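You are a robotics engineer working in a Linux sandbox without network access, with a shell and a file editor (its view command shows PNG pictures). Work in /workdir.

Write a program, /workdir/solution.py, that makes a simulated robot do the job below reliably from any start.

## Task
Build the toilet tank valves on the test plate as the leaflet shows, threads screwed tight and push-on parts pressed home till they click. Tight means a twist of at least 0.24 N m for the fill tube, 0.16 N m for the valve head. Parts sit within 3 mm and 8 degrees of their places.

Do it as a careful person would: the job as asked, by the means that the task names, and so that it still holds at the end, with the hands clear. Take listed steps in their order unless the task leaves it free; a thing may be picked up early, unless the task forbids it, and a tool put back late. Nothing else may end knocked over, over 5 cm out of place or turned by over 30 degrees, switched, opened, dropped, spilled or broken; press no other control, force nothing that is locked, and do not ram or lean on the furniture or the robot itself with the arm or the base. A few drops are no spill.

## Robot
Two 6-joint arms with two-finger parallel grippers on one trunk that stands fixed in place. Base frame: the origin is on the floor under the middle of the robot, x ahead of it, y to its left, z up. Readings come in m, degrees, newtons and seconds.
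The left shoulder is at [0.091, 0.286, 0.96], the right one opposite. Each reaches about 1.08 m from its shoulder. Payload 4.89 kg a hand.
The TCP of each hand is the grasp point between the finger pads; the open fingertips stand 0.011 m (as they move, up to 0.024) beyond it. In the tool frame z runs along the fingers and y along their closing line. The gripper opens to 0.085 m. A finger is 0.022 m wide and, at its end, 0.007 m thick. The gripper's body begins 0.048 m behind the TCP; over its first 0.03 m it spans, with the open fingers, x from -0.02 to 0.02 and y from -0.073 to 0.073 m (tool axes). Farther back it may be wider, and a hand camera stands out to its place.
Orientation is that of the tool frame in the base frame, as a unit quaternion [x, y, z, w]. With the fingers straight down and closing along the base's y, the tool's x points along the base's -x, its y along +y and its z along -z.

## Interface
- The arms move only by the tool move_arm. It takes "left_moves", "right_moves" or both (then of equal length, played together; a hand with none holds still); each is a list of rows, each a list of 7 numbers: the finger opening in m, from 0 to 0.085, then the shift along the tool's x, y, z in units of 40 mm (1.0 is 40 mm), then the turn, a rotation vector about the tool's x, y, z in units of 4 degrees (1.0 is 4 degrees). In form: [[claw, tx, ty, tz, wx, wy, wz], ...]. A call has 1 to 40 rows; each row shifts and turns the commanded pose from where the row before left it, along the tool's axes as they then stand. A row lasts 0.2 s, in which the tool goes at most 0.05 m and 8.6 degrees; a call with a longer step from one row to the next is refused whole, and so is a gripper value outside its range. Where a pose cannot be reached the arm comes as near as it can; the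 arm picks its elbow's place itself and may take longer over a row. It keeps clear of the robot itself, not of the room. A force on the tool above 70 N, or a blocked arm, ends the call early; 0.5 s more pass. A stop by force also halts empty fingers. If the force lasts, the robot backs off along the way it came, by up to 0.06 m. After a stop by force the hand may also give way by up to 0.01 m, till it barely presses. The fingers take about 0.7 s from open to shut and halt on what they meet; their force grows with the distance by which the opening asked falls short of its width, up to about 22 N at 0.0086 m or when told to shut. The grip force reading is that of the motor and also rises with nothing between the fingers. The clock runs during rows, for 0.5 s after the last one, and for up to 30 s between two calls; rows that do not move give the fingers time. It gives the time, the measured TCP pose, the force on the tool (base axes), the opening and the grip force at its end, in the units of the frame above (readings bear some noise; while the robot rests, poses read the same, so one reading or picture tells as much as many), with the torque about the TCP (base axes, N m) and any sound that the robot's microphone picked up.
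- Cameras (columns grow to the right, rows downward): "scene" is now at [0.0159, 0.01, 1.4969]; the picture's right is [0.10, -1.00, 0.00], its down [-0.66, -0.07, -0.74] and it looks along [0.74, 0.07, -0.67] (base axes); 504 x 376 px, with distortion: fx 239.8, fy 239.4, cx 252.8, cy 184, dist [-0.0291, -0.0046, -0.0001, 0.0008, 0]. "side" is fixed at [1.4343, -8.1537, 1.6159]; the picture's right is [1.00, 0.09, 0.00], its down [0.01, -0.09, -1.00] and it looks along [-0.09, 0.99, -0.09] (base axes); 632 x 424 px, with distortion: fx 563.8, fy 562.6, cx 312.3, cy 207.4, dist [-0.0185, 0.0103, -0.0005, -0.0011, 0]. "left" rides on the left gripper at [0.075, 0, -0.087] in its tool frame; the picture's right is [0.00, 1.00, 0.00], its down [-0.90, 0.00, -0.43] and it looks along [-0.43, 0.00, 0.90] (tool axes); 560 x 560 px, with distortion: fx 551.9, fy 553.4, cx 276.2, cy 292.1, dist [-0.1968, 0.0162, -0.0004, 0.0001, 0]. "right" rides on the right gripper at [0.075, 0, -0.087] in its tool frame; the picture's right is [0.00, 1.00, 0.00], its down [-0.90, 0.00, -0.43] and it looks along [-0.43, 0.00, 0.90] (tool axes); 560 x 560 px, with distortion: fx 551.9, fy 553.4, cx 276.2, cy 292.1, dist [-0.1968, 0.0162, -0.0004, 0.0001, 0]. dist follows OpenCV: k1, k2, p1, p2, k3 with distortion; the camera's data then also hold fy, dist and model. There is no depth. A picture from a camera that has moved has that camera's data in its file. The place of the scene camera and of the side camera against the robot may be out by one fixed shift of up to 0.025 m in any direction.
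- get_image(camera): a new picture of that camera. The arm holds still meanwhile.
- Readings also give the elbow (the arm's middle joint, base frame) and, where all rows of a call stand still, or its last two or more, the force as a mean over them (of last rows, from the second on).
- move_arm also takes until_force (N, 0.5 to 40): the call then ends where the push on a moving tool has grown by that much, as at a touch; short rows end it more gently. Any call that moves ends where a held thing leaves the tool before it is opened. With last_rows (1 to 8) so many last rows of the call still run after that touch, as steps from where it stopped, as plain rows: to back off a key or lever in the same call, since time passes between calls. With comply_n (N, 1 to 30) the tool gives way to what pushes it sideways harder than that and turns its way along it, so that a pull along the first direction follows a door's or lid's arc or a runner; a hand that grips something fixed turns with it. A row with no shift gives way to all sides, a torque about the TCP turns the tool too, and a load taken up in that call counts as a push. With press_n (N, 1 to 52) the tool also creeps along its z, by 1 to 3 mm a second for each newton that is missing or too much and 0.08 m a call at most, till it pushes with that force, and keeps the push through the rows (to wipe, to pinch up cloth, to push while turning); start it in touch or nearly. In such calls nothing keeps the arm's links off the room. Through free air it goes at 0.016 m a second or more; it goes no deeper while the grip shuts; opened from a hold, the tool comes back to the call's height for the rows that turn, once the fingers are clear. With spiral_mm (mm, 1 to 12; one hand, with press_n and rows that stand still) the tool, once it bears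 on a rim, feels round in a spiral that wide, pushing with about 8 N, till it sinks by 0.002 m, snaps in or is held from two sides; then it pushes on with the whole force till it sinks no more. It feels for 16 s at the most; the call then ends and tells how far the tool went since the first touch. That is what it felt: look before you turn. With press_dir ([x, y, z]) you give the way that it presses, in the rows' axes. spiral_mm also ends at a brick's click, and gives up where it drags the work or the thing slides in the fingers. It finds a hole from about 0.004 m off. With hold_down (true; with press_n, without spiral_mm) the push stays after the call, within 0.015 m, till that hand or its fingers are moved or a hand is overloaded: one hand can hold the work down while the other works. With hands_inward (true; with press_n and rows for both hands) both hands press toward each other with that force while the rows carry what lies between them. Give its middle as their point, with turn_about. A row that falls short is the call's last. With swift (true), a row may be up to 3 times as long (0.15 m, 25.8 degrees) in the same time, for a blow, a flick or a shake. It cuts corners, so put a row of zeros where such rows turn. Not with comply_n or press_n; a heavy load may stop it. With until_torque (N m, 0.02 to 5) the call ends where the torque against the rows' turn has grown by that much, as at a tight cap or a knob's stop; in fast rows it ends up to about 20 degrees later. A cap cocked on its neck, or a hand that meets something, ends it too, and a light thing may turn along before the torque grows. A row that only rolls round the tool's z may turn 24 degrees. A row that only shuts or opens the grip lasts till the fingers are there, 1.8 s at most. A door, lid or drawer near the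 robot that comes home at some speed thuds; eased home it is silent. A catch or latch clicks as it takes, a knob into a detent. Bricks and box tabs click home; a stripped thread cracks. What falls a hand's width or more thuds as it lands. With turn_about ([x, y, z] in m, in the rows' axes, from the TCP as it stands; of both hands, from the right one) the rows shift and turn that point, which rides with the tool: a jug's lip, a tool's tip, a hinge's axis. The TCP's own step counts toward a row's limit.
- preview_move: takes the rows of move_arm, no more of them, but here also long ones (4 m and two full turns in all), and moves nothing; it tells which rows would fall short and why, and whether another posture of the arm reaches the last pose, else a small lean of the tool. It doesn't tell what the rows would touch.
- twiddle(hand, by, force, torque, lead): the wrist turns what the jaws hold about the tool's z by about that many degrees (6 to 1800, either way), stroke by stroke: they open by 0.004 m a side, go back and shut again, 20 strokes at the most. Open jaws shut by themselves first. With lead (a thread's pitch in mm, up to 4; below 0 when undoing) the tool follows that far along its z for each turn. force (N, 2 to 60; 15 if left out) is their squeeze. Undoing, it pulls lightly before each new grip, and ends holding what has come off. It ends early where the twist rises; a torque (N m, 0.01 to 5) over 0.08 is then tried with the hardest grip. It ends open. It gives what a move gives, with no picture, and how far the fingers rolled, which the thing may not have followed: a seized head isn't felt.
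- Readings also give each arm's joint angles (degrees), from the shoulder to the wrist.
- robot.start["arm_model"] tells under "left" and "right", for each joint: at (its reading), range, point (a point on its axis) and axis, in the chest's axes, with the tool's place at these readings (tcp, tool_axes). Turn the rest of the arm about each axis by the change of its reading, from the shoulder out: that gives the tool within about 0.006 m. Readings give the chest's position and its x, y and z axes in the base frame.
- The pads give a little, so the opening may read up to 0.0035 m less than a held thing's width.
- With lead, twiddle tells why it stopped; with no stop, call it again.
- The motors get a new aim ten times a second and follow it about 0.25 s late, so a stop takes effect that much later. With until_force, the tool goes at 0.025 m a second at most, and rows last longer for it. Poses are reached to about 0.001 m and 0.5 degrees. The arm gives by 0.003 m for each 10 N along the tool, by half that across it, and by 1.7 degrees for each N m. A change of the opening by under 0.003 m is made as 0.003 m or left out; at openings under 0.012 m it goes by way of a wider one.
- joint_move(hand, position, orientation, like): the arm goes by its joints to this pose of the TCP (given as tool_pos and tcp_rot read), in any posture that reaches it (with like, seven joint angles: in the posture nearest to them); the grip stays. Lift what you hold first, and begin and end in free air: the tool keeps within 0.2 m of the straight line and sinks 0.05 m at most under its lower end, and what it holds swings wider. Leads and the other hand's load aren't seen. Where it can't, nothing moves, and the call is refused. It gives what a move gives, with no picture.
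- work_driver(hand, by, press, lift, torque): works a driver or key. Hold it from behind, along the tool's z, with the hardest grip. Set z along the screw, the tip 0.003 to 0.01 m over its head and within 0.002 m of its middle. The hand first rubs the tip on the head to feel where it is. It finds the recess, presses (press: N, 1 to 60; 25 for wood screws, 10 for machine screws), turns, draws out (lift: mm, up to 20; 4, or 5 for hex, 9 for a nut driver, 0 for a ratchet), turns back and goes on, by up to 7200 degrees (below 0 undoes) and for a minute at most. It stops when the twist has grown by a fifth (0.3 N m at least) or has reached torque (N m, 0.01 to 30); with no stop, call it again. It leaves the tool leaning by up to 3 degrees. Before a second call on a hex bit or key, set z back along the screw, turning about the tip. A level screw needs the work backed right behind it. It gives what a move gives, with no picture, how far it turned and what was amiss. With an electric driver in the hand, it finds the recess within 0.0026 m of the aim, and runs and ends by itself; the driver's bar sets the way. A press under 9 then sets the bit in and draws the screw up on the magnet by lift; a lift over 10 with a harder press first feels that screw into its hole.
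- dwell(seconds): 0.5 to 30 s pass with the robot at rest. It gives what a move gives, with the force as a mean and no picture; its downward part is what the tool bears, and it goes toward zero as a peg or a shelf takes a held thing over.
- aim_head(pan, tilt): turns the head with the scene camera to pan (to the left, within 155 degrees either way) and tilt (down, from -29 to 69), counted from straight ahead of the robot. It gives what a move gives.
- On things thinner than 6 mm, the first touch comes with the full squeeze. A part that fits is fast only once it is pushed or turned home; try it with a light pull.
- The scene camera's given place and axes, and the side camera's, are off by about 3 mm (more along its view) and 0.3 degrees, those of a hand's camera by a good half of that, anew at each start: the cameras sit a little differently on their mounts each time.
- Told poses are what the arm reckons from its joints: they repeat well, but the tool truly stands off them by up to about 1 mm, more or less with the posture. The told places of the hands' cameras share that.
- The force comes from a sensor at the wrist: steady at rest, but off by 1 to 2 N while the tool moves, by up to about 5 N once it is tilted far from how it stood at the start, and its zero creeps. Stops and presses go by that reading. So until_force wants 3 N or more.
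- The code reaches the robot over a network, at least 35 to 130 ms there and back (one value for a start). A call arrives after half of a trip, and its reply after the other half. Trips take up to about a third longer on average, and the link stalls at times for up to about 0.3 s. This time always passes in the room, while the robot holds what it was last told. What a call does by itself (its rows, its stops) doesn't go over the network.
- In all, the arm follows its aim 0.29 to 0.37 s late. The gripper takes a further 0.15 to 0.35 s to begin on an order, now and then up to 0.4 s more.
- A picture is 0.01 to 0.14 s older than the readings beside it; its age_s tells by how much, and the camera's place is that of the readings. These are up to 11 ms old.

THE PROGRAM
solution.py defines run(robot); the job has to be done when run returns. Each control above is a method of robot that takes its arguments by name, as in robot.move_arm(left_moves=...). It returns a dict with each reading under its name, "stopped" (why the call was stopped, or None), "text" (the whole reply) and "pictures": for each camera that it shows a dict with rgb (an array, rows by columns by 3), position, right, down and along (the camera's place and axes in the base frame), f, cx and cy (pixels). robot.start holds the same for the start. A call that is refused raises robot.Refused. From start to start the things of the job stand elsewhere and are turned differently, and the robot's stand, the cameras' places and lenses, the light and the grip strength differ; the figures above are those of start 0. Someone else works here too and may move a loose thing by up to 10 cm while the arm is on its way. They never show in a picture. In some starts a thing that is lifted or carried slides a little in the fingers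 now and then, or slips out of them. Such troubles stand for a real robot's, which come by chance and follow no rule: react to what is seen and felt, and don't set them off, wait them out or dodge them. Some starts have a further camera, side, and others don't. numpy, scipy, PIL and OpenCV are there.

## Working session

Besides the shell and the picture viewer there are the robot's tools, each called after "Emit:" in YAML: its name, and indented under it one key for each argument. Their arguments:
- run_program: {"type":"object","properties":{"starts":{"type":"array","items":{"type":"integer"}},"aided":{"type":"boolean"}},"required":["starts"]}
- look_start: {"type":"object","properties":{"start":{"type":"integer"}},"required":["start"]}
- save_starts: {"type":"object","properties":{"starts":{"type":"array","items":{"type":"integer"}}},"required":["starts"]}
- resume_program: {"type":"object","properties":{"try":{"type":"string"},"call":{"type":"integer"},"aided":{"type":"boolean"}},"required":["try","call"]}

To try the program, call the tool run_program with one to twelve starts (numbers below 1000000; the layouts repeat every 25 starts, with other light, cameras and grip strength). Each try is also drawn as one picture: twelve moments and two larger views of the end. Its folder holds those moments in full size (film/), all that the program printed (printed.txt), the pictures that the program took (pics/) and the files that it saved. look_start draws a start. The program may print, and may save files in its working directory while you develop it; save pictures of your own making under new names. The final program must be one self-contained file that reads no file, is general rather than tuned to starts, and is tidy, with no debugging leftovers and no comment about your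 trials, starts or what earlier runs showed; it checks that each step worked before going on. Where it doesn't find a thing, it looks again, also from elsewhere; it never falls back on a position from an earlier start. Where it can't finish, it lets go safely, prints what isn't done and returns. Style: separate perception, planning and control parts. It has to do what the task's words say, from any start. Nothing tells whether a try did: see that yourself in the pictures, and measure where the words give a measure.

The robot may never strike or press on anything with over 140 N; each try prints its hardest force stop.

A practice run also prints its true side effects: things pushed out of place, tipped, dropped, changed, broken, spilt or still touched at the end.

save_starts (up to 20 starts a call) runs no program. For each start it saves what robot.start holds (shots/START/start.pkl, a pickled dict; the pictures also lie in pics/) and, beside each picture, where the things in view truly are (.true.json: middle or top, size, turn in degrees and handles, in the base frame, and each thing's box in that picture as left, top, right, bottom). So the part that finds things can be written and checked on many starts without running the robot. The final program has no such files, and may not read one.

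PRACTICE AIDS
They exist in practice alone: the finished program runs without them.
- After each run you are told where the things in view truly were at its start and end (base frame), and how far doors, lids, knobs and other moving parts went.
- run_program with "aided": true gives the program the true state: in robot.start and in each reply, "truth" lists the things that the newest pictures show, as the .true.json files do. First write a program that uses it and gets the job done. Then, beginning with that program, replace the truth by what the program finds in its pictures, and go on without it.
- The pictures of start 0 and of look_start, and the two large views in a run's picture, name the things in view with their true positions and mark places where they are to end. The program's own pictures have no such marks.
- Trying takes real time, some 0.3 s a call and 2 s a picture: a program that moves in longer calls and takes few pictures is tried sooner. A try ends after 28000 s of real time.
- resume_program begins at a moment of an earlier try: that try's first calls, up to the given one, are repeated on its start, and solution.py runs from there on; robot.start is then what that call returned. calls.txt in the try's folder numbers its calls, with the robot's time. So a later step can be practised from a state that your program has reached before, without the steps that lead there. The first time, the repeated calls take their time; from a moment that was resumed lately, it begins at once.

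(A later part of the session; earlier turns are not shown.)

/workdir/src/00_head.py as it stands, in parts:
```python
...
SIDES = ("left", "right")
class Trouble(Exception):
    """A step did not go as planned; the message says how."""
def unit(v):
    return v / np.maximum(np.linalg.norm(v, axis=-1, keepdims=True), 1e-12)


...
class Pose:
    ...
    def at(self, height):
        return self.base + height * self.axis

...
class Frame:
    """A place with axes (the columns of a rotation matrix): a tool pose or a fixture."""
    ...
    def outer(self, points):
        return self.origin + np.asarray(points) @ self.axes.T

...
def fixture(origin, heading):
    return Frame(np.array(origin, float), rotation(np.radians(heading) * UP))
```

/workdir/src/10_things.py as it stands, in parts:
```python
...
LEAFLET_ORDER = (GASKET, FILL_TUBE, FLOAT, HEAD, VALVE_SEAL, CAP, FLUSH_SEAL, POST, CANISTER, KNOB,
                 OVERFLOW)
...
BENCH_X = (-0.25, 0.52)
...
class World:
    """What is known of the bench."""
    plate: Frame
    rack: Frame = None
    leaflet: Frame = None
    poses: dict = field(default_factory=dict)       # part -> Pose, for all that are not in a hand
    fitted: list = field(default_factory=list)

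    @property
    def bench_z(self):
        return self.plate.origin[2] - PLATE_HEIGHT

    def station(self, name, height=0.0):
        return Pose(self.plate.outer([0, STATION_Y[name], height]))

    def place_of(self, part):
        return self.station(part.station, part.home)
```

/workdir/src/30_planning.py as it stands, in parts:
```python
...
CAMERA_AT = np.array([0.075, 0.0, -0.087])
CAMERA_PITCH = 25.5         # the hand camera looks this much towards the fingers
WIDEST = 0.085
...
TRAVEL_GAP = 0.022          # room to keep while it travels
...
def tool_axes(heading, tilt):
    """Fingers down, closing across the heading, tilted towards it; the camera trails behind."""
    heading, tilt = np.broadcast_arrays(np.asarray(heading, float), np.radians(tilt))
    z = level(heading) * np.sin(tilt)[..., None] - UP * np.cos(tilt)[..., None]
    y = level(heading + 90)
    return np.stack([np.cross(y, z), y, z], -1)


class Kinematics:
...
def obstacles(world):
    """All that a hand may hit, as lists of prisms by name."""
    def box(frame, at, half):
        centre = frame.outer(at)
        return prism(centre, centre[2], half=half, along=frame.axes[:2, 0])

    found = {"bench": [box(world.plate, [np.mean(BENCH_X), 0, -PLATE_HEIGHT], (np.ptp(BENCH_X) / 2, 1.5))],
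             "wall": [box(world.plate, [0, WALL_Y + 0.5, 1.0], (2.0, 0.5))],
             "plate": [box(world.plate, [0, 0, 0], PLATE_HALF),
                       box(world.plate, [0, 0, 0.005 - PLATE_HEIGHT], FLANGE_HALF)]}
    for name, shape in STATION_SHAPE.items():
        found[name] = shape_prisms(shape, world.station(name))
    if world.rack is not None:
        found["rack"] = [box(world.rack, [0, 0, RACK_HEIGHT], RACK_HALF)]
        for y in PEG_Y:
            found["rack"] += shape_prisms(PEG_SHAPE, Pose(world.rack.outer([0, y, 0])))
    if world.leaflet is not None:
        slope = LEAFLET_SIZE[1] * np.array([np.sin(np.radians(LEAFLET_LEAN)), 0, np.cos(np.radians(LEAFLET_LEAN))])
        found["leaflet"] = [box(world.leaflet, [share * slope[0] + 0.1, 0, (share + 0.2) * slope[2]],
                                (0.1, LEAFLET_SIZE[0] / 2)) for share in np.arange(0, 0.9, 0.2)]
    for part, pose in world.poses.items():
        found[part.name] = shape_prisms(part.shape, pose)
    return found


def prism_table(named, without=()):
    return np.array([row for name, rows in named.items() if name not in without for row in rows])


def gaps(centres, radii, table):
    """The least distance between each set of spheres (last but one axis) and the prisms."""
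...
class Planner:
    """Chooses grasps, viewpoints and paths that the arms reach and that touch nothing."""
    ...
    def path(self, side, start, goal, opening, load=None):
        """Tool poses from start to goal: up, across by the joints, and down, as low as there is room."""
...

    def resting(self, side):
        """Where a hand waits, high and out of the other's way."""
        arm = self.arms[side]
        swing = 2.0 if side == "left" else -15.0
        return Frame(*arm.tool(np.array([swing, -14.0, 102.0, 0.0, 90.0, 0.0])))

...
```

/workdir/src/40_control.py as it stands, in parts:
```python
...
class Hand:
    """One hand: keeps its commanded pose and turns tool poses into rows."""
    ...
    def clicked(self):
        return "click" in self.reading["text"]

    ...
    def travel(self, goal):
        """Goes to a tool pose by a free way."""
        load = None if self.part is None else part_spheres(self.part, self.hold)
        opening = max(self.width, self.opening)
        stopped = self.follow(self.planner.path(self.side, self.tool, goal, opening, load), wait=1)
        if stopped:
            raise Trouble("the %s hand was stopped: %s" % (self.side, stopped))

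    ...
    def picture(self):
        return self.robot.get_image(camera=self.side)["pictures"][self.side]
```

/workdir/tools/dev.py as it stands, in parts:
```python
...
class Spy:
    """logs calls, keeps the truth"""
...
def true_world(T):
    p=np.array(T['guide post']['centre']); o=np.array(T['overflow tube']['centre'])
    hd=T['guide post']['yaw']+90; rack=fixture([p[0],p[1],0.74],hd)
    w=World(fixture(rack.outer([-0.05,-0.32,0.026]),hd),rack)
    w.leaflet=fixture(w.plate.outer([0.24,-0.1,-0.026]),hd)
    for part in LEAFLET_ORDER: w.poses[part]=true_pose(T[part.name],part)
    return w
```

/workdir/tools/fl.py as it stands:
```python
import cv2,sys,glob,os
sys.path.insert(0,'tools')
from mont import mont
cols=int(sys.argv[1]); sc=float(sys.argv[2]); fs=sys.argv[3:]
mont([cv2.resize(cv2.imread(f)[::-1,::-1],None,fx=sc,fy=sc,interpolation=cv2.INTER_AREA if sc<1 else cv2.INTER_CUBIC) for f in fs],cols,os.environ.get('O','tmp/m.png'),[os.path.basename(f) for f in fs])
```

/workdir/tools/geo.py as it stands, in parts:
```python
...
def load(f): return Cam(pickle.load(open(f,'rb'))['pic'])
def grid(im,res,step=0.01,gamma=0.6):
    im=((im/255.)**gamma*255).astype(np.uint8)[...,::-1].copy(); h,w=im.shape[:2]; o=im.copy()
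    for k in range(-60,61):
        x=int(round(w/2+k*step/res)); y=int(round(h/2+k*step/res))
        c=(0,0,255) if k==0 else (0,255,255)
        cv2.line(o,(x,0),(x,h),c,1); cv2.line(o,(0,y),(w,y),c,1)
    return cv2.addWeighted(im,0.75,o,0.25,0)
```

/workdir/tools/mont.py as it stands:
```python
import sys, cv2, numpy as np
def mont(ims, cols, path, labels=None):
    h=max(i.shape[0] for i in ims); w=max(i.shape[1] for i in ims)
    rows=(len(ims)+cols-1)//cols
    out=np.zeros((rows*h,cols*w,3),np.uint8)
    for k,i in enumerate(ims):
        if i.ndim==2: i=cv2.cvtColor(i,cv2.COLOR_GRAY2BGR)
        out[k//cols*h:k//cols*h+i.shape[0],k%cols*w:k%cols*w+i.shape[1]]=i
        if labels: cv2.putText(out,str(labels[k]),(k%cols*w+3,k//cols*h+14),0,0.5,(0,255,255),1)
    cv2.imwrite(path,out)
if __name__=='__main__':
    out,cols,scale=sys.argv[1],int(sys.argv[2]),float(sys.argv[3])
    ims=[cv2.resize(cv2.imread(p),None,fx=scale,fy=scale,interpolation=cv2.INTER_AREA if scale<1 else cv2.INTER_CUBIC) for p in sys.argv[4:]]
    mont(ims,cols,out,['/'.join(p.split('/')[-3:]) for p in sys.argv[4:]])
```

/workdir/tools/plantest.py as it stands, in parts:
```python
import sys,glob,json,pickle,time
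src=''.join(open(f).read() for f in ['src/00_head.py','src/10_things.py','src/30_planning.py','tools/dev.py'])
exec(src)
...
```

View /workdir/tmp/m.png

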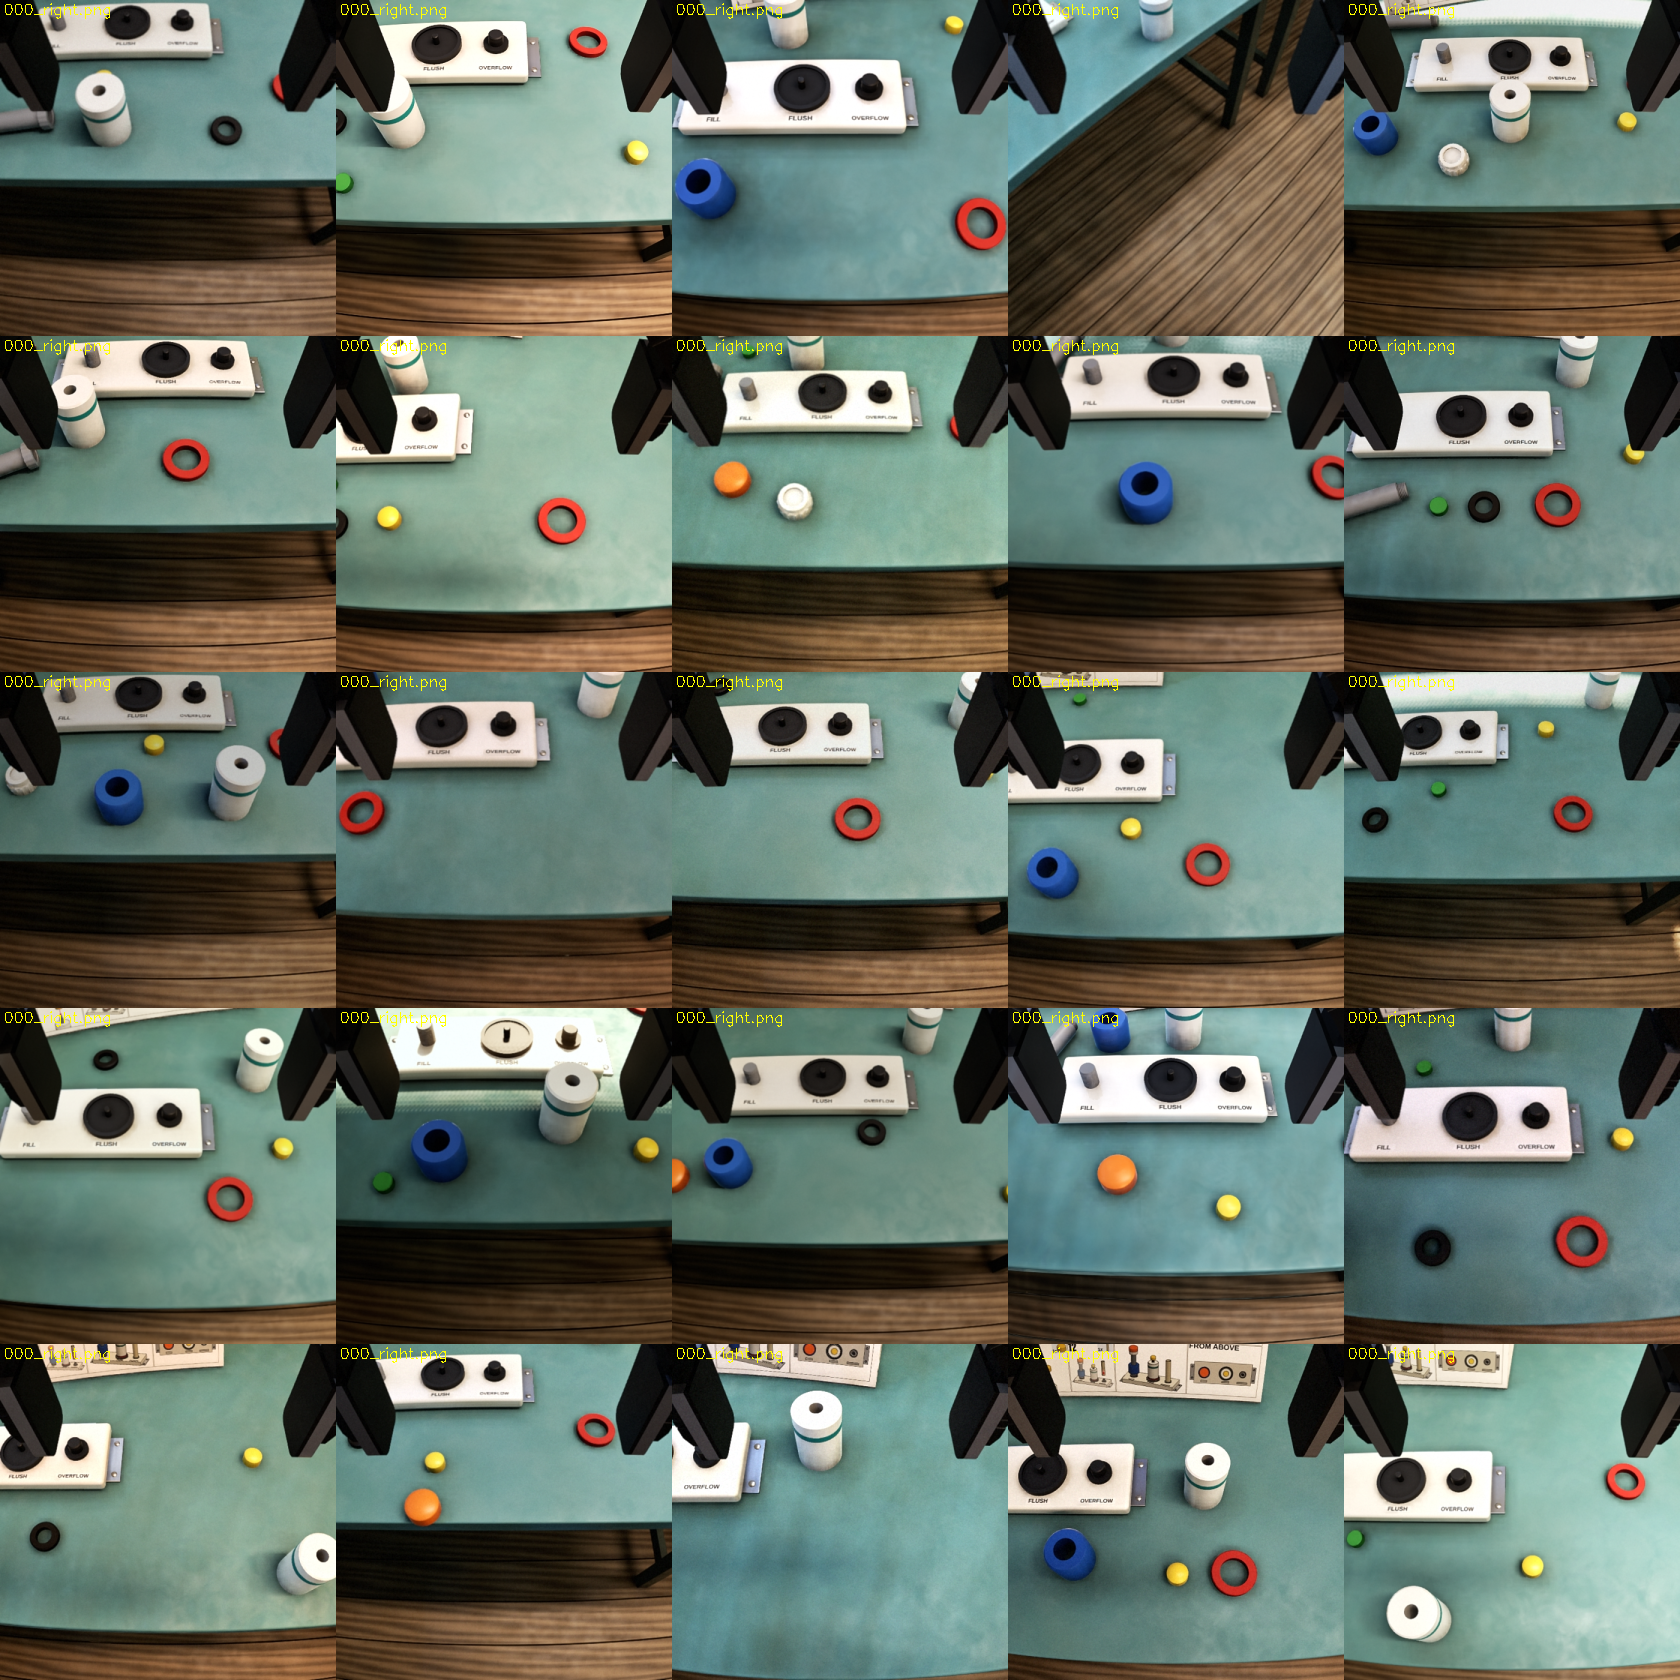

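```bash
cd /workdir; python - <<'E'
import glob,pickle,cv2,sys
sys.path.insert(0,'tools')
from mont import mont
for tags,out in ((('hover','lifted','over'),'tmp/a.png'),):
    ims=[];lb=[]
    for f in sorted(glob.glob('runs/011_start0/v*.pkl')):
        d=pickle.load(open(f,'rb'))
        if d['tag'].split(' ')[0] in tags and d['side']!='scene':
            ims.append(cv2.resize(cv2.imread(f[:-3]+'png')[::-1,::-1],None,fx=.55,fy=.55,interpolation=cv2.INTER_AREA)); lb.append(f[-8:-4]+' '+d['tag'])
    mont(ims,6,out,lb)
E
```

```text
(no output)
```

View /workdir/tmp/a.png

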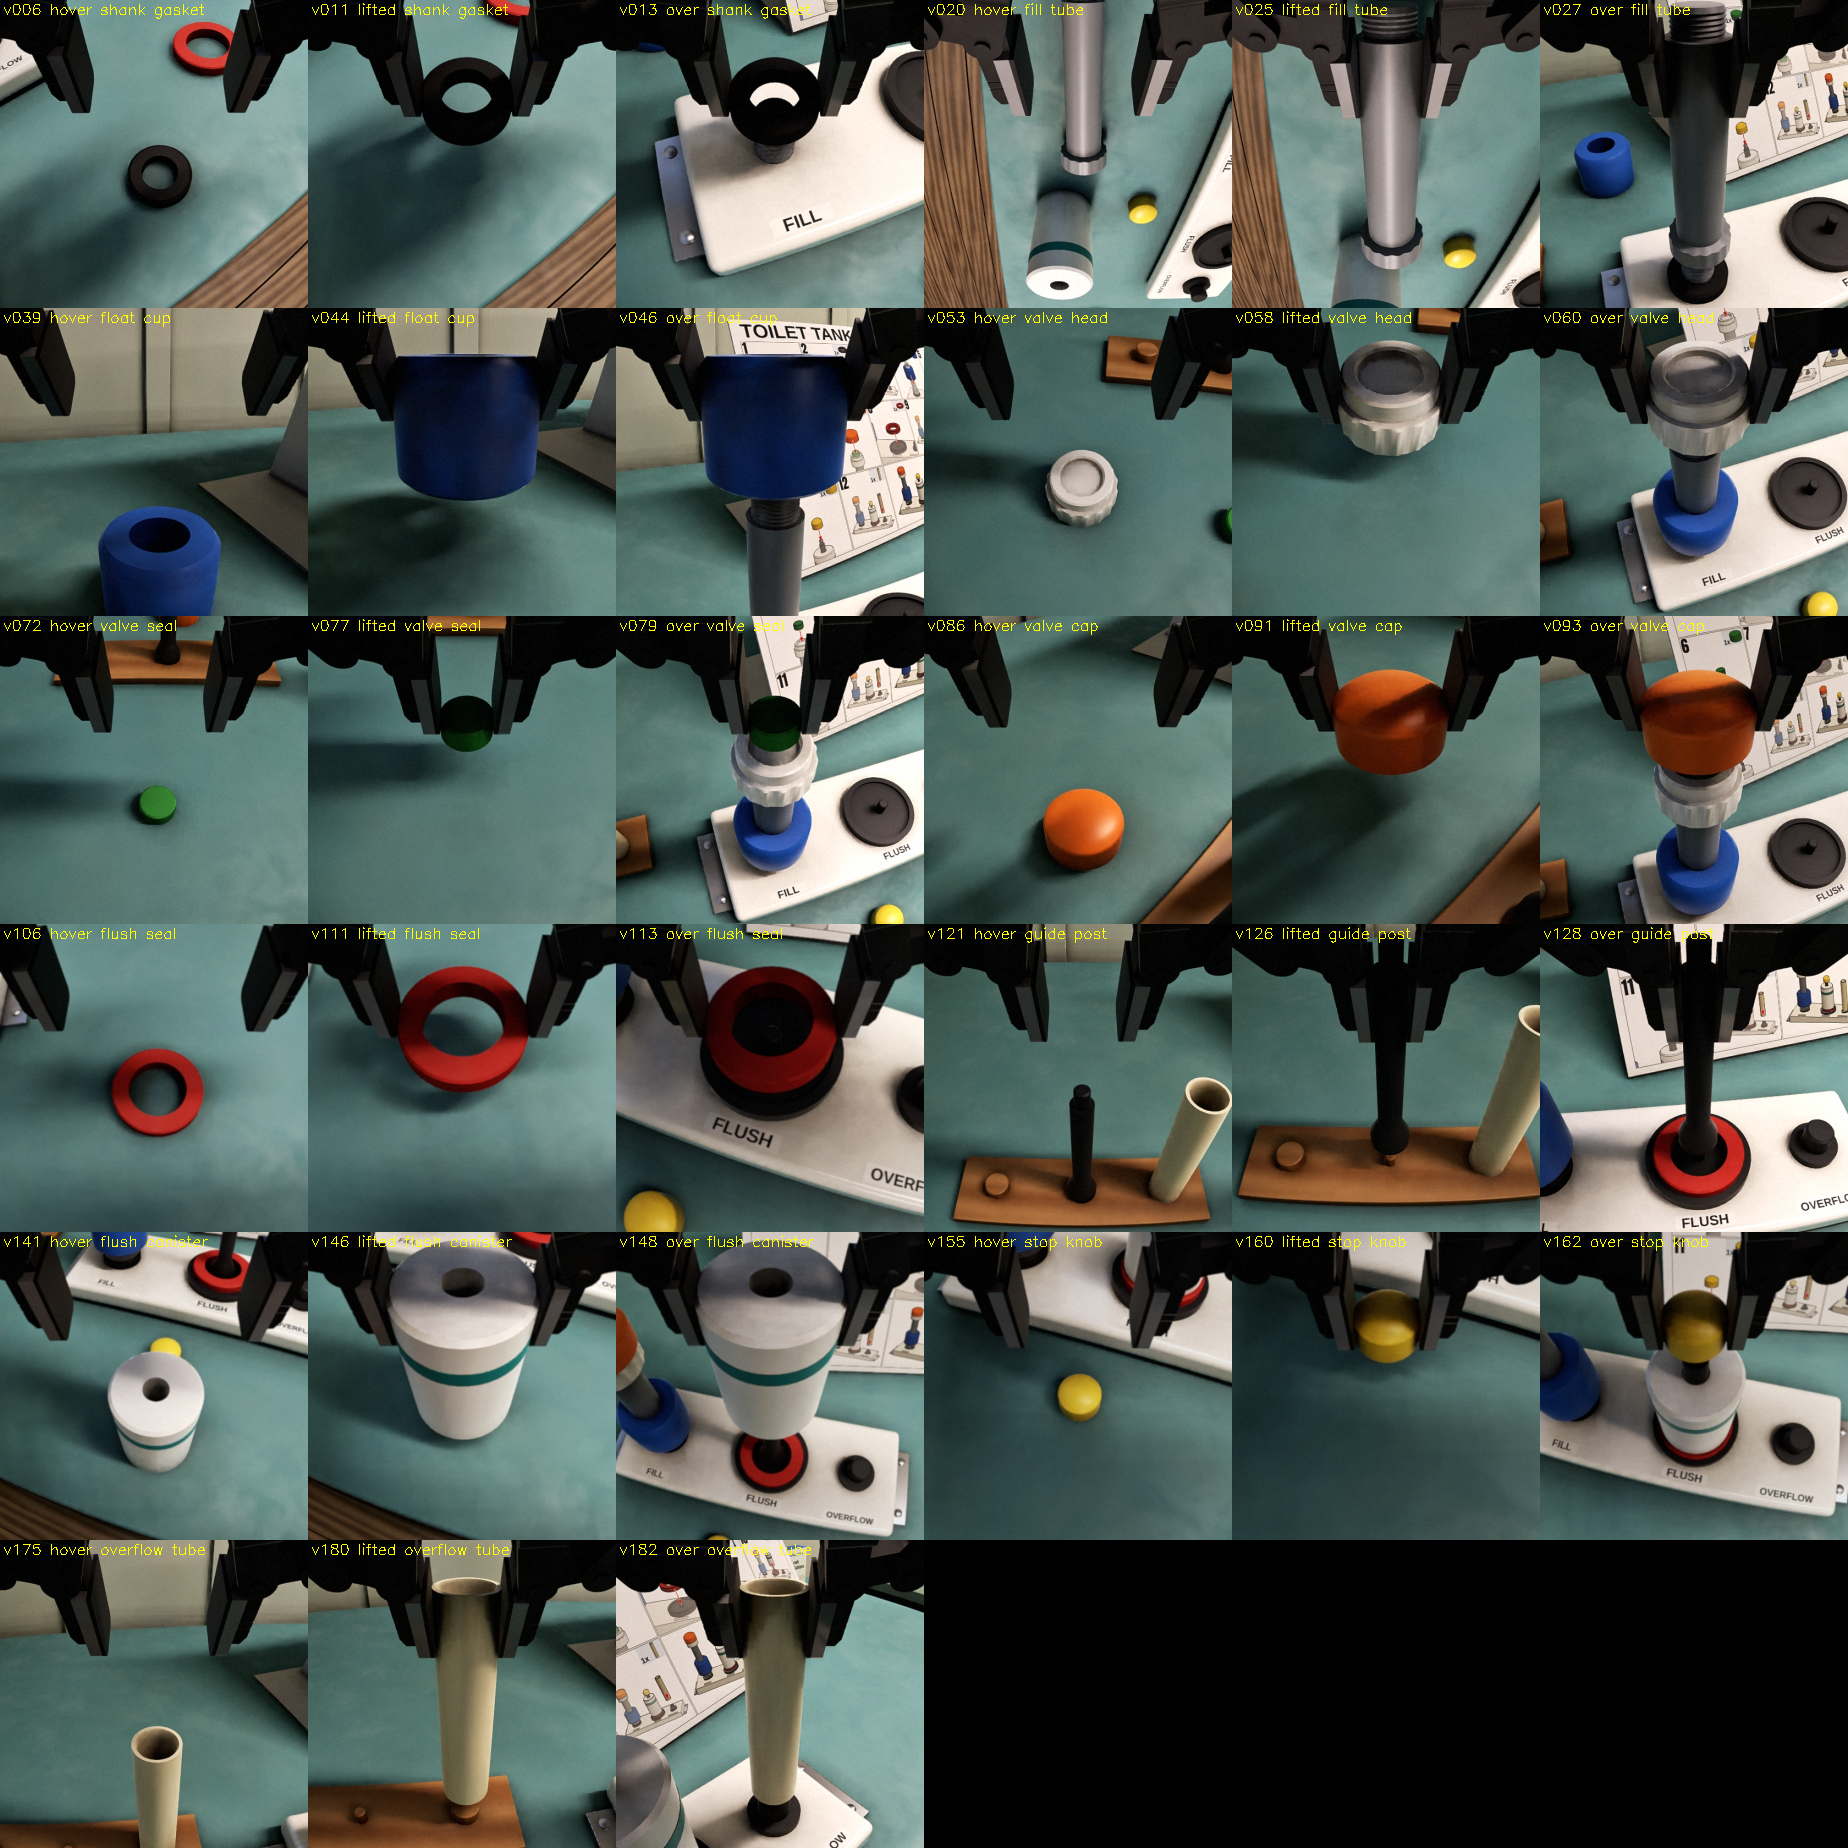

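```bash
cd /workdir; python - <<'E'
import re
s=open('src/30_planning.py').read()
s=s.replace('''    def resting(self, side):''','''    def viewpoints(self, side, target, distance, pitch=25.0, ignore=()):
        """Costs, tool poses and lines of sight for looking at a point from about that far and that obliquely."""
        headings, pitches, distances = (grid.ravel() for grid in np.meshgrid(
            np.arange(0.0, 360, 12), np.arange(5.0, 56, 10), distance * np.array([0.85, 1.0, 1.2, 1.45])))
        sights = tool_axes(headings, pitches)[..., 2]
        axes = tool_axes(headings, pitches - CAMERA_PITCH + 4)
        origins = target - distances[:, None] * sights - axes @ CAMERA_AT
        q, room = self.room(side, origins, axes, WIDEST)
        cost = (abs(pitches - pitch) / 25 + 3 * abs(np.log(distances / distance)) + abs(q[:, 5]) / 150
                + 0.5 * np.clip(1 - q[:, 2] / 35, 0, 1))
        if self.world is not None:
            rays = target - sights[:, None] * np.linspace(0.04, 0.25, 15)[:, None]
            clear = gaps(rays, 0.0, prism_table(obstacles(self.world), ("bench", "unknown", *ignore)))
            cost += 3 * np.clip(1 - clear / 0.03, 0, 1)
        cost[room < TRAVEL_GAP] = np.inf
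        return cost, origins, axes, sights

    def viewpoint(self, target, distance, pitch=25.0, sides=SIDES, busy=None, unlike=(), ignore=()):
        """The hand and tool pose for a look; the `busy` hand is preferred, and sights `unlike` some."""
        choices = []
        for side in sides:
            cost, origins, axes, sights = self.viewpoints(side, target, distance, pitch, ignore)
            cost += 0.8 * (side != busy) + np.linalg.norm(target - self.arms[side].shoulder)
            for sight in unlike:
                cost += 4 * np.clip(1 - np.linalg.norm(sights - sight, axis=1) / 0.6, 0, 1)
            i = int(cost.argmin())
            choices.append((cost[i], side, Frame(origins[i], axes[i])))
        cost, side, tool = min(choices, key=lambda choice: choice[0])
        if not np.isfinite(cost):
            raise Trouble("no hand can look there")
        return side, tool

    def resting(self, side):''')
s=s.replace('''    for part, pose in world.poses.items():
        found[part.name]''','''    if not world.surveyed:
        found["unknown"] = [box(world.plate, [np.mean(BENCH_X), 0, 0.13], (np.ptp(BENCH_X) / 2, 1.5)),
                            box(world.plate, [0.4, 0, 0.25], (0.25, 1.5))]
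    for part, pose in world.poses.items():
        found[part.name]''')
open('src/30_planning.py','w').write(s)
s=open('src/10_things.py').read()
s=s.replace('''    fitted: list = field(default_factory=list)
''','''    fitted: list = field(default_factory=list)
    surveyed: bool = False
''')
open('src/10_things.py','w').write(s)
s=open('src/40_control.py').read()
s=s.replace('''return "click" in self.reading["text"]''','''return "snap" in self.reading["text"] or "click" in self.reading["text"]''')
open('src/40_control.py','w').write(s)
s=open('tools/dev.py').read()
s=s.replace("    for part in LEAFLET_ORDER: w.poses","    w.surveyed=True\n    for part in LEAFLET_ORDER: w.poses")
open('tools/dev.py','w').write(s)
E
cat > tools/collect.py <<'E'
def run(robot):
    robot=Spy(robot,True); P=Planner(robot.start); H={s:Hand(robot,s,P) for s in SIDES}; st={'busy':None}
    if 'guide post' not in robot.truth:
        for s in SIDES:
            t=Frame(np.array([0.6,0.3 if s=='left' else -0.1,1.15]),tool_axes(0,10)); H[s].travel(t); H[s].picture()
    p=np.array(robot.truth['guide post']['centre']); hd=robot.truth['guide post']['yaw']+90; rack=fixture([p[0],p[1],0.74],hd)
    w=P.world=World(fixture(rack.outer([-0.05,-0.32,0.026]),hd))
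    def look(tag,target,d,**kw):
        side,tool=P.viewpoint(target,d,busy=st['busy'],**kw); h=H[side]; o=H['left' if side=='right' else 'right']
        if np.linalg.norm(o.tool.origin-P.resting(o.side).origin)>0.01: o.travel(P.resting(o.side))
        st['busy']=side; h.opening=WIDEST; h.travel(tool); robot.tag=tag; pic=h.picture(); return unit(target-np.array(pic['position']))
    for y in (0.40,0.04,-0.32):
        for x in (-0.09,0.15): look('survey',w.plate.outer([x,y,-0.026]),0.46)
    w=P.world=true_world(robot.truth); w.leaflet=fixture(w.plate.outer([0.2,-0.1,-0.026]),hd)
    for side in ('right','left'):
        seen=[]
        for k in range(4):
            try: seen.append(look('plate',w.plate.origin,0.27,sides=(side,),unlike=seen,ignore=('plate','fill','flush','overflow')))
            except Trouble as e: print(side,e); break
    w.leaflet=None
    for part in sorted(LEAFLET_ORDER,key=lambda q:-w.poses[q].base[1]):
        try: look('close '+part.name,w.poses[part].at(part.height/2),0.27,ignore=(part.name,))
        except Trouble as e: print(part.name,e)
E
cat src/00_head.py src/10_things.py src/30_planning.py src/40_control.py tools/dev.py tools/collect.py > solution.py; python -c "import solution"
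```

```text
(no output)
```

Emit:
run_program:
  starts: [16,14,4,8,3,19,13,2]
  aided: true

```text
start 16: the program ran to its end; ended at 109 s after 54 calls; force stops 0; side effects: none; picture: runs/012_start16/film.png
truly, at the start (base frame, m): shank gasket middle [0.783, 0.386, 0.745], turned 32.0 degrees; float cup middle [0.646, -0.06, 0.764], turned -164.0 degrees; valve seal middle [0.614, 0.007, 0.746], turned 45.0 degrees; flush seal middle [0.95, -0.368, 0.745], turned 88.0 degrees; flush canister middle [0.696, -0.203, 0.782], turned 66.0 degrees; fill tube middle [0.749, 0.136, 0.756], turned -169.0 degrees; valve head middle [0.769, 0.238, 0.753], turned -159.0 degrees; valve cap middle [0.678, 0.404, 0.751], turned -53.0 degrees; guide post middle [0.87, 0.2, 0.81], turned -90.0 degrees; stop knob middle [0.657, -0.305, 0.749], turned -108.0 degrees; overflow tube middle [0.87, 0.13, 0.808], turned -90.0 degrees
truly, at the end (base frame, m): shank gasket middle [0.783, 0.386, 0.745], turned 32.0 degrees; float cup middle [0.646, -0.06, 0.764], turned -164.0 degrees; valve seal middle [0.614, 0.007, 0.746], turned 45.0 degrees; flush seal middle [0.95, -0.368, 0.745], turned 88.0 degrees; flush canister middle [0.696, -0.203, 0.782], turned 66.0 degrees; fill tube middle [0.749, 0.136, 0.756], turned -169.0 degrees; valve head middle [0.769, 0.238, 0.753], turned -159.0 degrees; valve cap middle [0.678, 0.404, 0.751], turned -53.0 degrees; guide post middle [0.87, 0.2, 0.81], turned -90.0 degrees; stop knob middle [0.657, -0.305, 0.749], turned -108.0 degrees; overflow tube middle [0.87, 0.13, 0.808], turned -90.0 degrees; leaflet middle [1.114, -0.043, 0.873], turned -86.0 degrees; leak test tablets box middle [1.23, -0.64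, 0.79], turned -86.0 degrees

start 14: the program ran to its end; ended at 112 s after 54 calls; force stops 0; side effects: none; picture: runs/012_start14/film.png
truly, at the start (base frame, m): shank gasket middle [0.664, -0.024, 0.745], turned 120.0 degrees; float cup middle [0.941, 0.086, 0.764], turned 157.0 degrees; valve seal middle [0.717, -0.123, 0.746], turned -124.0 degrees; flush seal middle [0.672, -0.336, 0.745], turned 130.0 degrees; flush canister middle [0.935, -0.412, 0.782], turned 81.0 degrees; fill tube middle [0.654, 0.179, 0.756], turned 101.0 degrees; valve head middle [0.776, 0.17, 0.753], turned 131.0 degrees; valve cap middle [0.781, 0.3, 0.751], turned 48.0 degrees; guide post middle [0.87, 0.25, 0.81], turned -90.0 degrees; stop knob middle [0.844, -0.302, 0.749], turned -31.0 degrees; overflow tube middle [0.87, 0.18, 0.808], turned -90.0 degrees
truly, at the end (base frame, m): shank gasket middle [0.664, -0.024, 0.745], turned 120.0 degrees; float cup middle [0.941, 0.086, 0.764], turned 157.0 degrees; valve seal middle [0.717, -0.123, 0.746], turned -124.0 degrees; flush seal middle [0.672, -0.336, 0.745], turned 130.0 degrees; flush canister middle [0.935, -0.412, 0.782], turned 81.0 degrees; fill tube middle [0.654, 0.179, 0.756], turned 101.0 degrees; valve head middle [0.776, 0.17, 0.753], turned 131.0 degrees; valve cap middle [0.781, 0.3, 0.751], turned 48.0 degrees; guide post middle [0.87, 0.25, 0.81], turned -90.0 degrees; stop knob middle [0.844, -0.302, 0.749], turned -31.0 degrees; overflow tube middle [0.87, 0.18, 0.808], turned -90.0 degrees; leaflet middle [1.145, -0.236, 0.873], turned -83.0 degrees; leak test tablets box middle [1.23, -0.59, 0.79], turned -86.0 degrees

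start 4: the program ran to its end; ended at 111 s after 54 calls; force stops 0; side effects: none; picture: runs/012_start4/film.png
truly, at the start (base frame, m): shank gasket middle [0.817, 0.425, 0.745], turned -166.0 degrees; float cup middle [0.729, 0.12, 0.764], turned 60.0 degrees; valve seal middle [0.688, 0.289, 0.746], turned -59.0 degrees; flush seal middle [0.833, -0.318, 0.745], turned -11.0 degrees; flush canister middle [0.749, -0.086, 0.782], turned 17.0 degrees; fill tube middle [0.985, 0.123, 0.756], turned -90.0 degrees; valve head middle [0.688, -0.003, 0.753], turned -86.0 degrees; valve cap middle [1.026, 0.398, 0.751], turned -61.0 degrees; guide post middle [0.92, 0.25, 0.81], turned -90.0 degrees; stop knob middle [0.756, -0.272, 0.749], turned -140.0 degrees; overflow tube middle [0.92, 0.18, 0.808], turned -90.0 degrees
truly, at the end (base frame, m): shank gasket middle [0.817, 0.425, 0.745], turned -166.0 degrees; float cup middle [0.729, 0.12, 0.764], turned 60.0 degrees; valve seal middle [0.688, 0.289, 0.746], turned -59.0 degrees; flush seal middle [0.833, -0.318, 0.745], turned -11.0 degrees; flush canister middle [0.749, -0.086, 0.782], turned 17.0 degrees; fill tube middle [0.985, 0.123, 0.756], turned -90.0 degrees; valve head middle [0.688, -0.003, 0.753], turned -86.0 degrees; valve cap middle [1.026, 0.398, 0.751], turned -61.0 degrees; guide post middle [0.92, 0.25, 0.81], turned -90.0 degrees; stop knob middle [0.756, -0.272, 0.749], turned -140.0 degrees; overflow tube middle [0.92, 0.18, 0.808], turned -90.0 degrees

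start 8: the program ran to its end; ended at 107 s after 53 calls; force stops 0; side effects: none; picture: runs/012_start8/film.png
truly, at the start (base frame, m): shank gasket middle [0.781, 0.301, 0.745], turned 12.0 degrees; float cup middle [0.645, -0.006, 0.764], turned 53.0 degrees; valve seal middle [0.72, 0.237, 0.746], turned 151.0 degrees; flush seal middle [0.677, -0.237, 0.745], turned 95.0 degrees; flush canister middle [0.945, -0.031, 0.782], turned 143.0 degrees; fill tube middle [0.88, 0.15, 0.756], turned 160.0 degrees; valve head middle [0.708, 0.32, 0.753], turned -88.0 degrees; valve cap middle [0.696, 0.462, 0.751], turned 104.0 degrees; guide post middle [0.87, 0.3, 0.81], turned -90.0 degrees; stop knob middle [0.794, -0.237, 0.749], turned 23.0 degrees; overflow tube middle [0.87, 0.23, 0.808], turned -90.0 degrees
truly, at the end (base frame, m): shank gasket middle [0.781, 0.301, 0.745], turned 12.0 degrees; float cup middle [0.645, -0.006, 0.764], turned 53.0 degrees; valve seal middle [0.72, 0.237, 0.746], turned 151.0 degrees; flush seal middle [0.677, -0.237, 0.745], turned 95.0 degrees; flush canister middle [0.945, -0.031, 0.782], turned 143.0 degrees; fill tube middle [0.88, 0.15, 0.756], turned 160.0 degrees; valve head middle [0.708, 0.32, 0.753], turned -88.0 degrees; guide post middle [0.87, 0.3, 0.81], turned -90.0 degrees; stop knob middle [0.794, -0.237, 0.749], turned 23.0 degrees; overflow tube middle [0.87, 0.23, 0.808], turned -90.0 degrees

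start 3: the program ran to its end; ended at 108 s after 53 calls; force stops 0; side effects: none; picture: runs/012_start3/film.png
truly, at the start (base frame, m): shank gasket middle [0.699, 0.322, 0.745], turned -113.0 degrees; float cup middle [0.43, 0.48, 0.764], turned -165.0 degrees; valve seal middle [0.381, 0.599, 0.746], turned 70.0 degrees; flush seal middle [0.525, 0.384, 0.745], turned -143.0 degrees; flush canister middle [0.779, 0.112, 0.782], turned 75.0 degrees; fill tube middle [0.545, 0.532, 0.756], turned 19.0 degrees; valve head middle [0.462, 0.632, 0.753], turned 125.0 degrees; valve cap middle [0.714, 0.612, 0.751], turned -27.0 degrees; guide post middle [0.544, 0.686, 0.81], turned -45.0 degrees; stop knob middle [0.949, 0.294, 0.749], turned 130.0 degrees; overflow tube middle [0.594, 0.636, 0.808], turned -45.0 degrees
truly, at the end (base frame, m): shank gasket middle [0.699, 0.322, 0.745], turned -113.0 degrees; float cup middle [0.43, 0.48, 0.764], turned -165.0 degrees; valve seal middle [0.381, 0.599, 0.746], turned 70.0 degrees; flush seal middle [0.525, 0.384, 0.745], turned -143.0 degrees; flush canister middle [0.779, 0.112, 0.782], turned 75.0 degrees; fill tube middle [0.545, 0.532, 0.756], turned 19.0 degrees; valve head middle [0.462, 0.632, 0.753], turned 125.0 degrees; valve cap middle [0.714, 0.612, 0.751], turned -27.0 degrees; guide post middle [0.544, 0.686, 0.81], turned -45.0 degrees; stop knob middle [0.949, 0.294, 0.749], turned 130.0 degrees; overflow tube middle [0.594, 0.636, 0.808], turned -45.0 degrees

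start 19: the program ran to its end; ended at 111 s after 54 calls; force stops 0; side effects: none; picture: runs/012_start19/film.png
truly, at the start (base frame, m): shank gasket middle [0.655, -0.097, 0.745], turned 4.0 degrees; float cup middle [0.655, 0.055, 0.764], turned -75.0 degrees; valve seal middle [0.926, -0.054, 0.746], turned 93.0 degrees; flush seal middle [0.662, -0.271, 0.745], turned -17.0 degrees; flush canister middle [0.994, -0.19, 0.782], turned -140.0 degrees; fill tube middle [0.915, 0.255, 0.76], turned -44.0 degrees; valve head middle [0.711, 0.292, 0.753], turned 165.0 degrees; valve cap middle [0.765, 0.137, 0.751], turned -107.0 degrees; guide post middle [0.87, 0.2, 0.81], turned -90.0 degrees; stop knob middle [0.8, -0.338, 0.749], turned -112.0 degrees; overflow tube middle [0.87, 0.13, 0.808], turned -90.0 degrees
truly, at the end (base frame, m): shank gasket middle [0.655, -0.097, 0.745], turned 4.0 degrees; float cup middle [0.655, 0.055, 0.764], turned -75.0 degrees; valve seal middle [0.926, -0.054, 0.746], turned 93.0 degrees; flush seal middle [0.662, -0.271, 0.745], turned -17.0 degrees; flush canister middle [0.994, -0.19, 0.782], turned -140.0 degrees; fill tube middle [0.915, 0.255, 0.76], turned -44.0 degrees; valve head middle [0.711, 0.292, 0.753], turned 165.0 degrees; valve cap middle [0.765, 0.137, 0.751], turned -107.0 degrees; guide post middle [0.87, 0.2, 0.81], turned -90.0 degrees; stop knob middle [0.8, -0.338, 0.749], turned -112.0 degrees; overflow tube middle [0.87, 0.13, 0.808], turned -90.0 degrees

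start 13: the program ran to its end; ended at 109 s after 54 calls; force stops 0; side effects: none; picture: runs/012_start13/film.png
truly, at the start (base frame, m): shank gasket middle [0.724, 0.045, 0.745], turned 51.0 degrees; float cup middle [0.647, -0.174, 0.764], turned -61.0 degrees; valve seal middle [0.992, -0.153, 0.746], turned 156.0 degrees; flush seal middle [0.668, -0.379, 0.745], turned -48.0 degrees; flush canister middle [0.856, -0.569, 0.782], turned -105.0 degrees; fill tube middle [0.658, -0.063, 0.756], turned 0.0 degrees; valve head middle [0.726, 0.288, 0.753], turned 70.0 degrees; valve cap middle [0.733, 0.143, 0.751], turned -128.0 degrees; guide post middle [0.87, 0.15, 0.81], turned -90.0 degrees; stop knob middle [0.721, -0.272, 0.749], turned -36.0 degrees; overflow tube middle [0.87, 0.08, 0.808], turned -90.0 degrees
truly, at the end (base frame, m): shank gasket middle [0.724, 0.045, 0.745], turned 51.0 degrees; float cup middle [0.647, -0.174, 0.764], turned -61.0 degrees; valve seal middle [0.992, -0.153, 0.746], turned 156.0 degrees; flush seal middle [0.668, -0.379, 0.745], turned -48.0 degrees; flush canister middle [0.856, -0.569, 0.782], turned -105.0 degrees; fill tube middle [0.658, -0.063, 0.756], turned 0.0 degrees; valve head middle [0.726, 0.288, 0.753], turned 70.0 degrees; valve cap middle [0.733, 0.143, 0.751], turned -128.0 degrees; guide post middle [0.87, 0.15, 0.81], turned -90.0 degrees; stop knob middle [0.721, -0.272, 0.749], turned -36.0 degrees; overflow tube middle [0.87, 0.08, 0.808], turned -90.0 degrees

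start 2: the program ran to its end; ended at 105 s after 54 calls; force stops 0; side effects: none; picture: runs/012_start2/film.png
truly, at the start (base frame, m): shank gasket middle [0.766, 0.112, 0.745], turned -22.0 degrees; float cup middle [0.685, -0.031, 0.764], turned 39.0 degrees; valve seal middle [0.704, 0.088, 0.746], turned -170.0 degrees; flush seal middle [0.649, -0.345, 0.745], turned 41.0 degrees; flush canister middle [0.946, -0.105, 0.782], turned 168.0 degrees; fill tube middle [0.743, 0.312, 0.756], turned 47.0 degrees; valve head middle [0.639, 0.085, 0.753], turned -41.0 degrees; valve cap middle [0.691, 0.198, 0.751], turned -98.0 degrees; guide post middle [0.87, 0.2, 0.81], turned -90.0 degrees; stop knob middle [0.971, -0.366, 0.749], turned -9.0 degrees; overflow tube middle [0.87, 0.13, 0.808], turned -90.0 degrees
truly, at the end (base frame, m): shank gasket middle [0.766, 0.112, 0.745], turned -22.0 degrees; float cup middle [0.685, -0.031, 0.764], turned 39.0 degrees; valve seal middle [0.704, 0.088, 0.746], turned -170.0 degrees; flush seal middle [0.649, -0.345, 0.745], turned 41.0 degrees; flush canister middle [0.946, -0.105, 0.782], turned 168.0 degrees; fill tube middle [0.743, 0.312, 0.756], turned 47.0 degrees; valve head middle [0.639, 0.085, 0.753], turned -41.0 degrees; valve cap middle [0.691, 0.198, 0.751], turned -98.0 degrees; guide post middle [0.87, 0.2, 0.81], turned -90.0 degrees; stop knob middle [0.971, -0.366, 0.749], turned -9.0 degrees; overflow tube middle [0.87, 0.13, 0.808], turned -90.0 degrees; leaflet middle [1.143, -0.191, 0.873], turned -79.0 degrees; leak test tablets box middle [1.23, -0.64, 0.79], turned -86.0 degrees
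```

```bash
cd /workdir; cat runs/012_start*/printed.txt | cut -c1-200 | head -20; python tools/fl.py 5 0.6 runs/012_start16/v*.png
```

```text
(no output)
```

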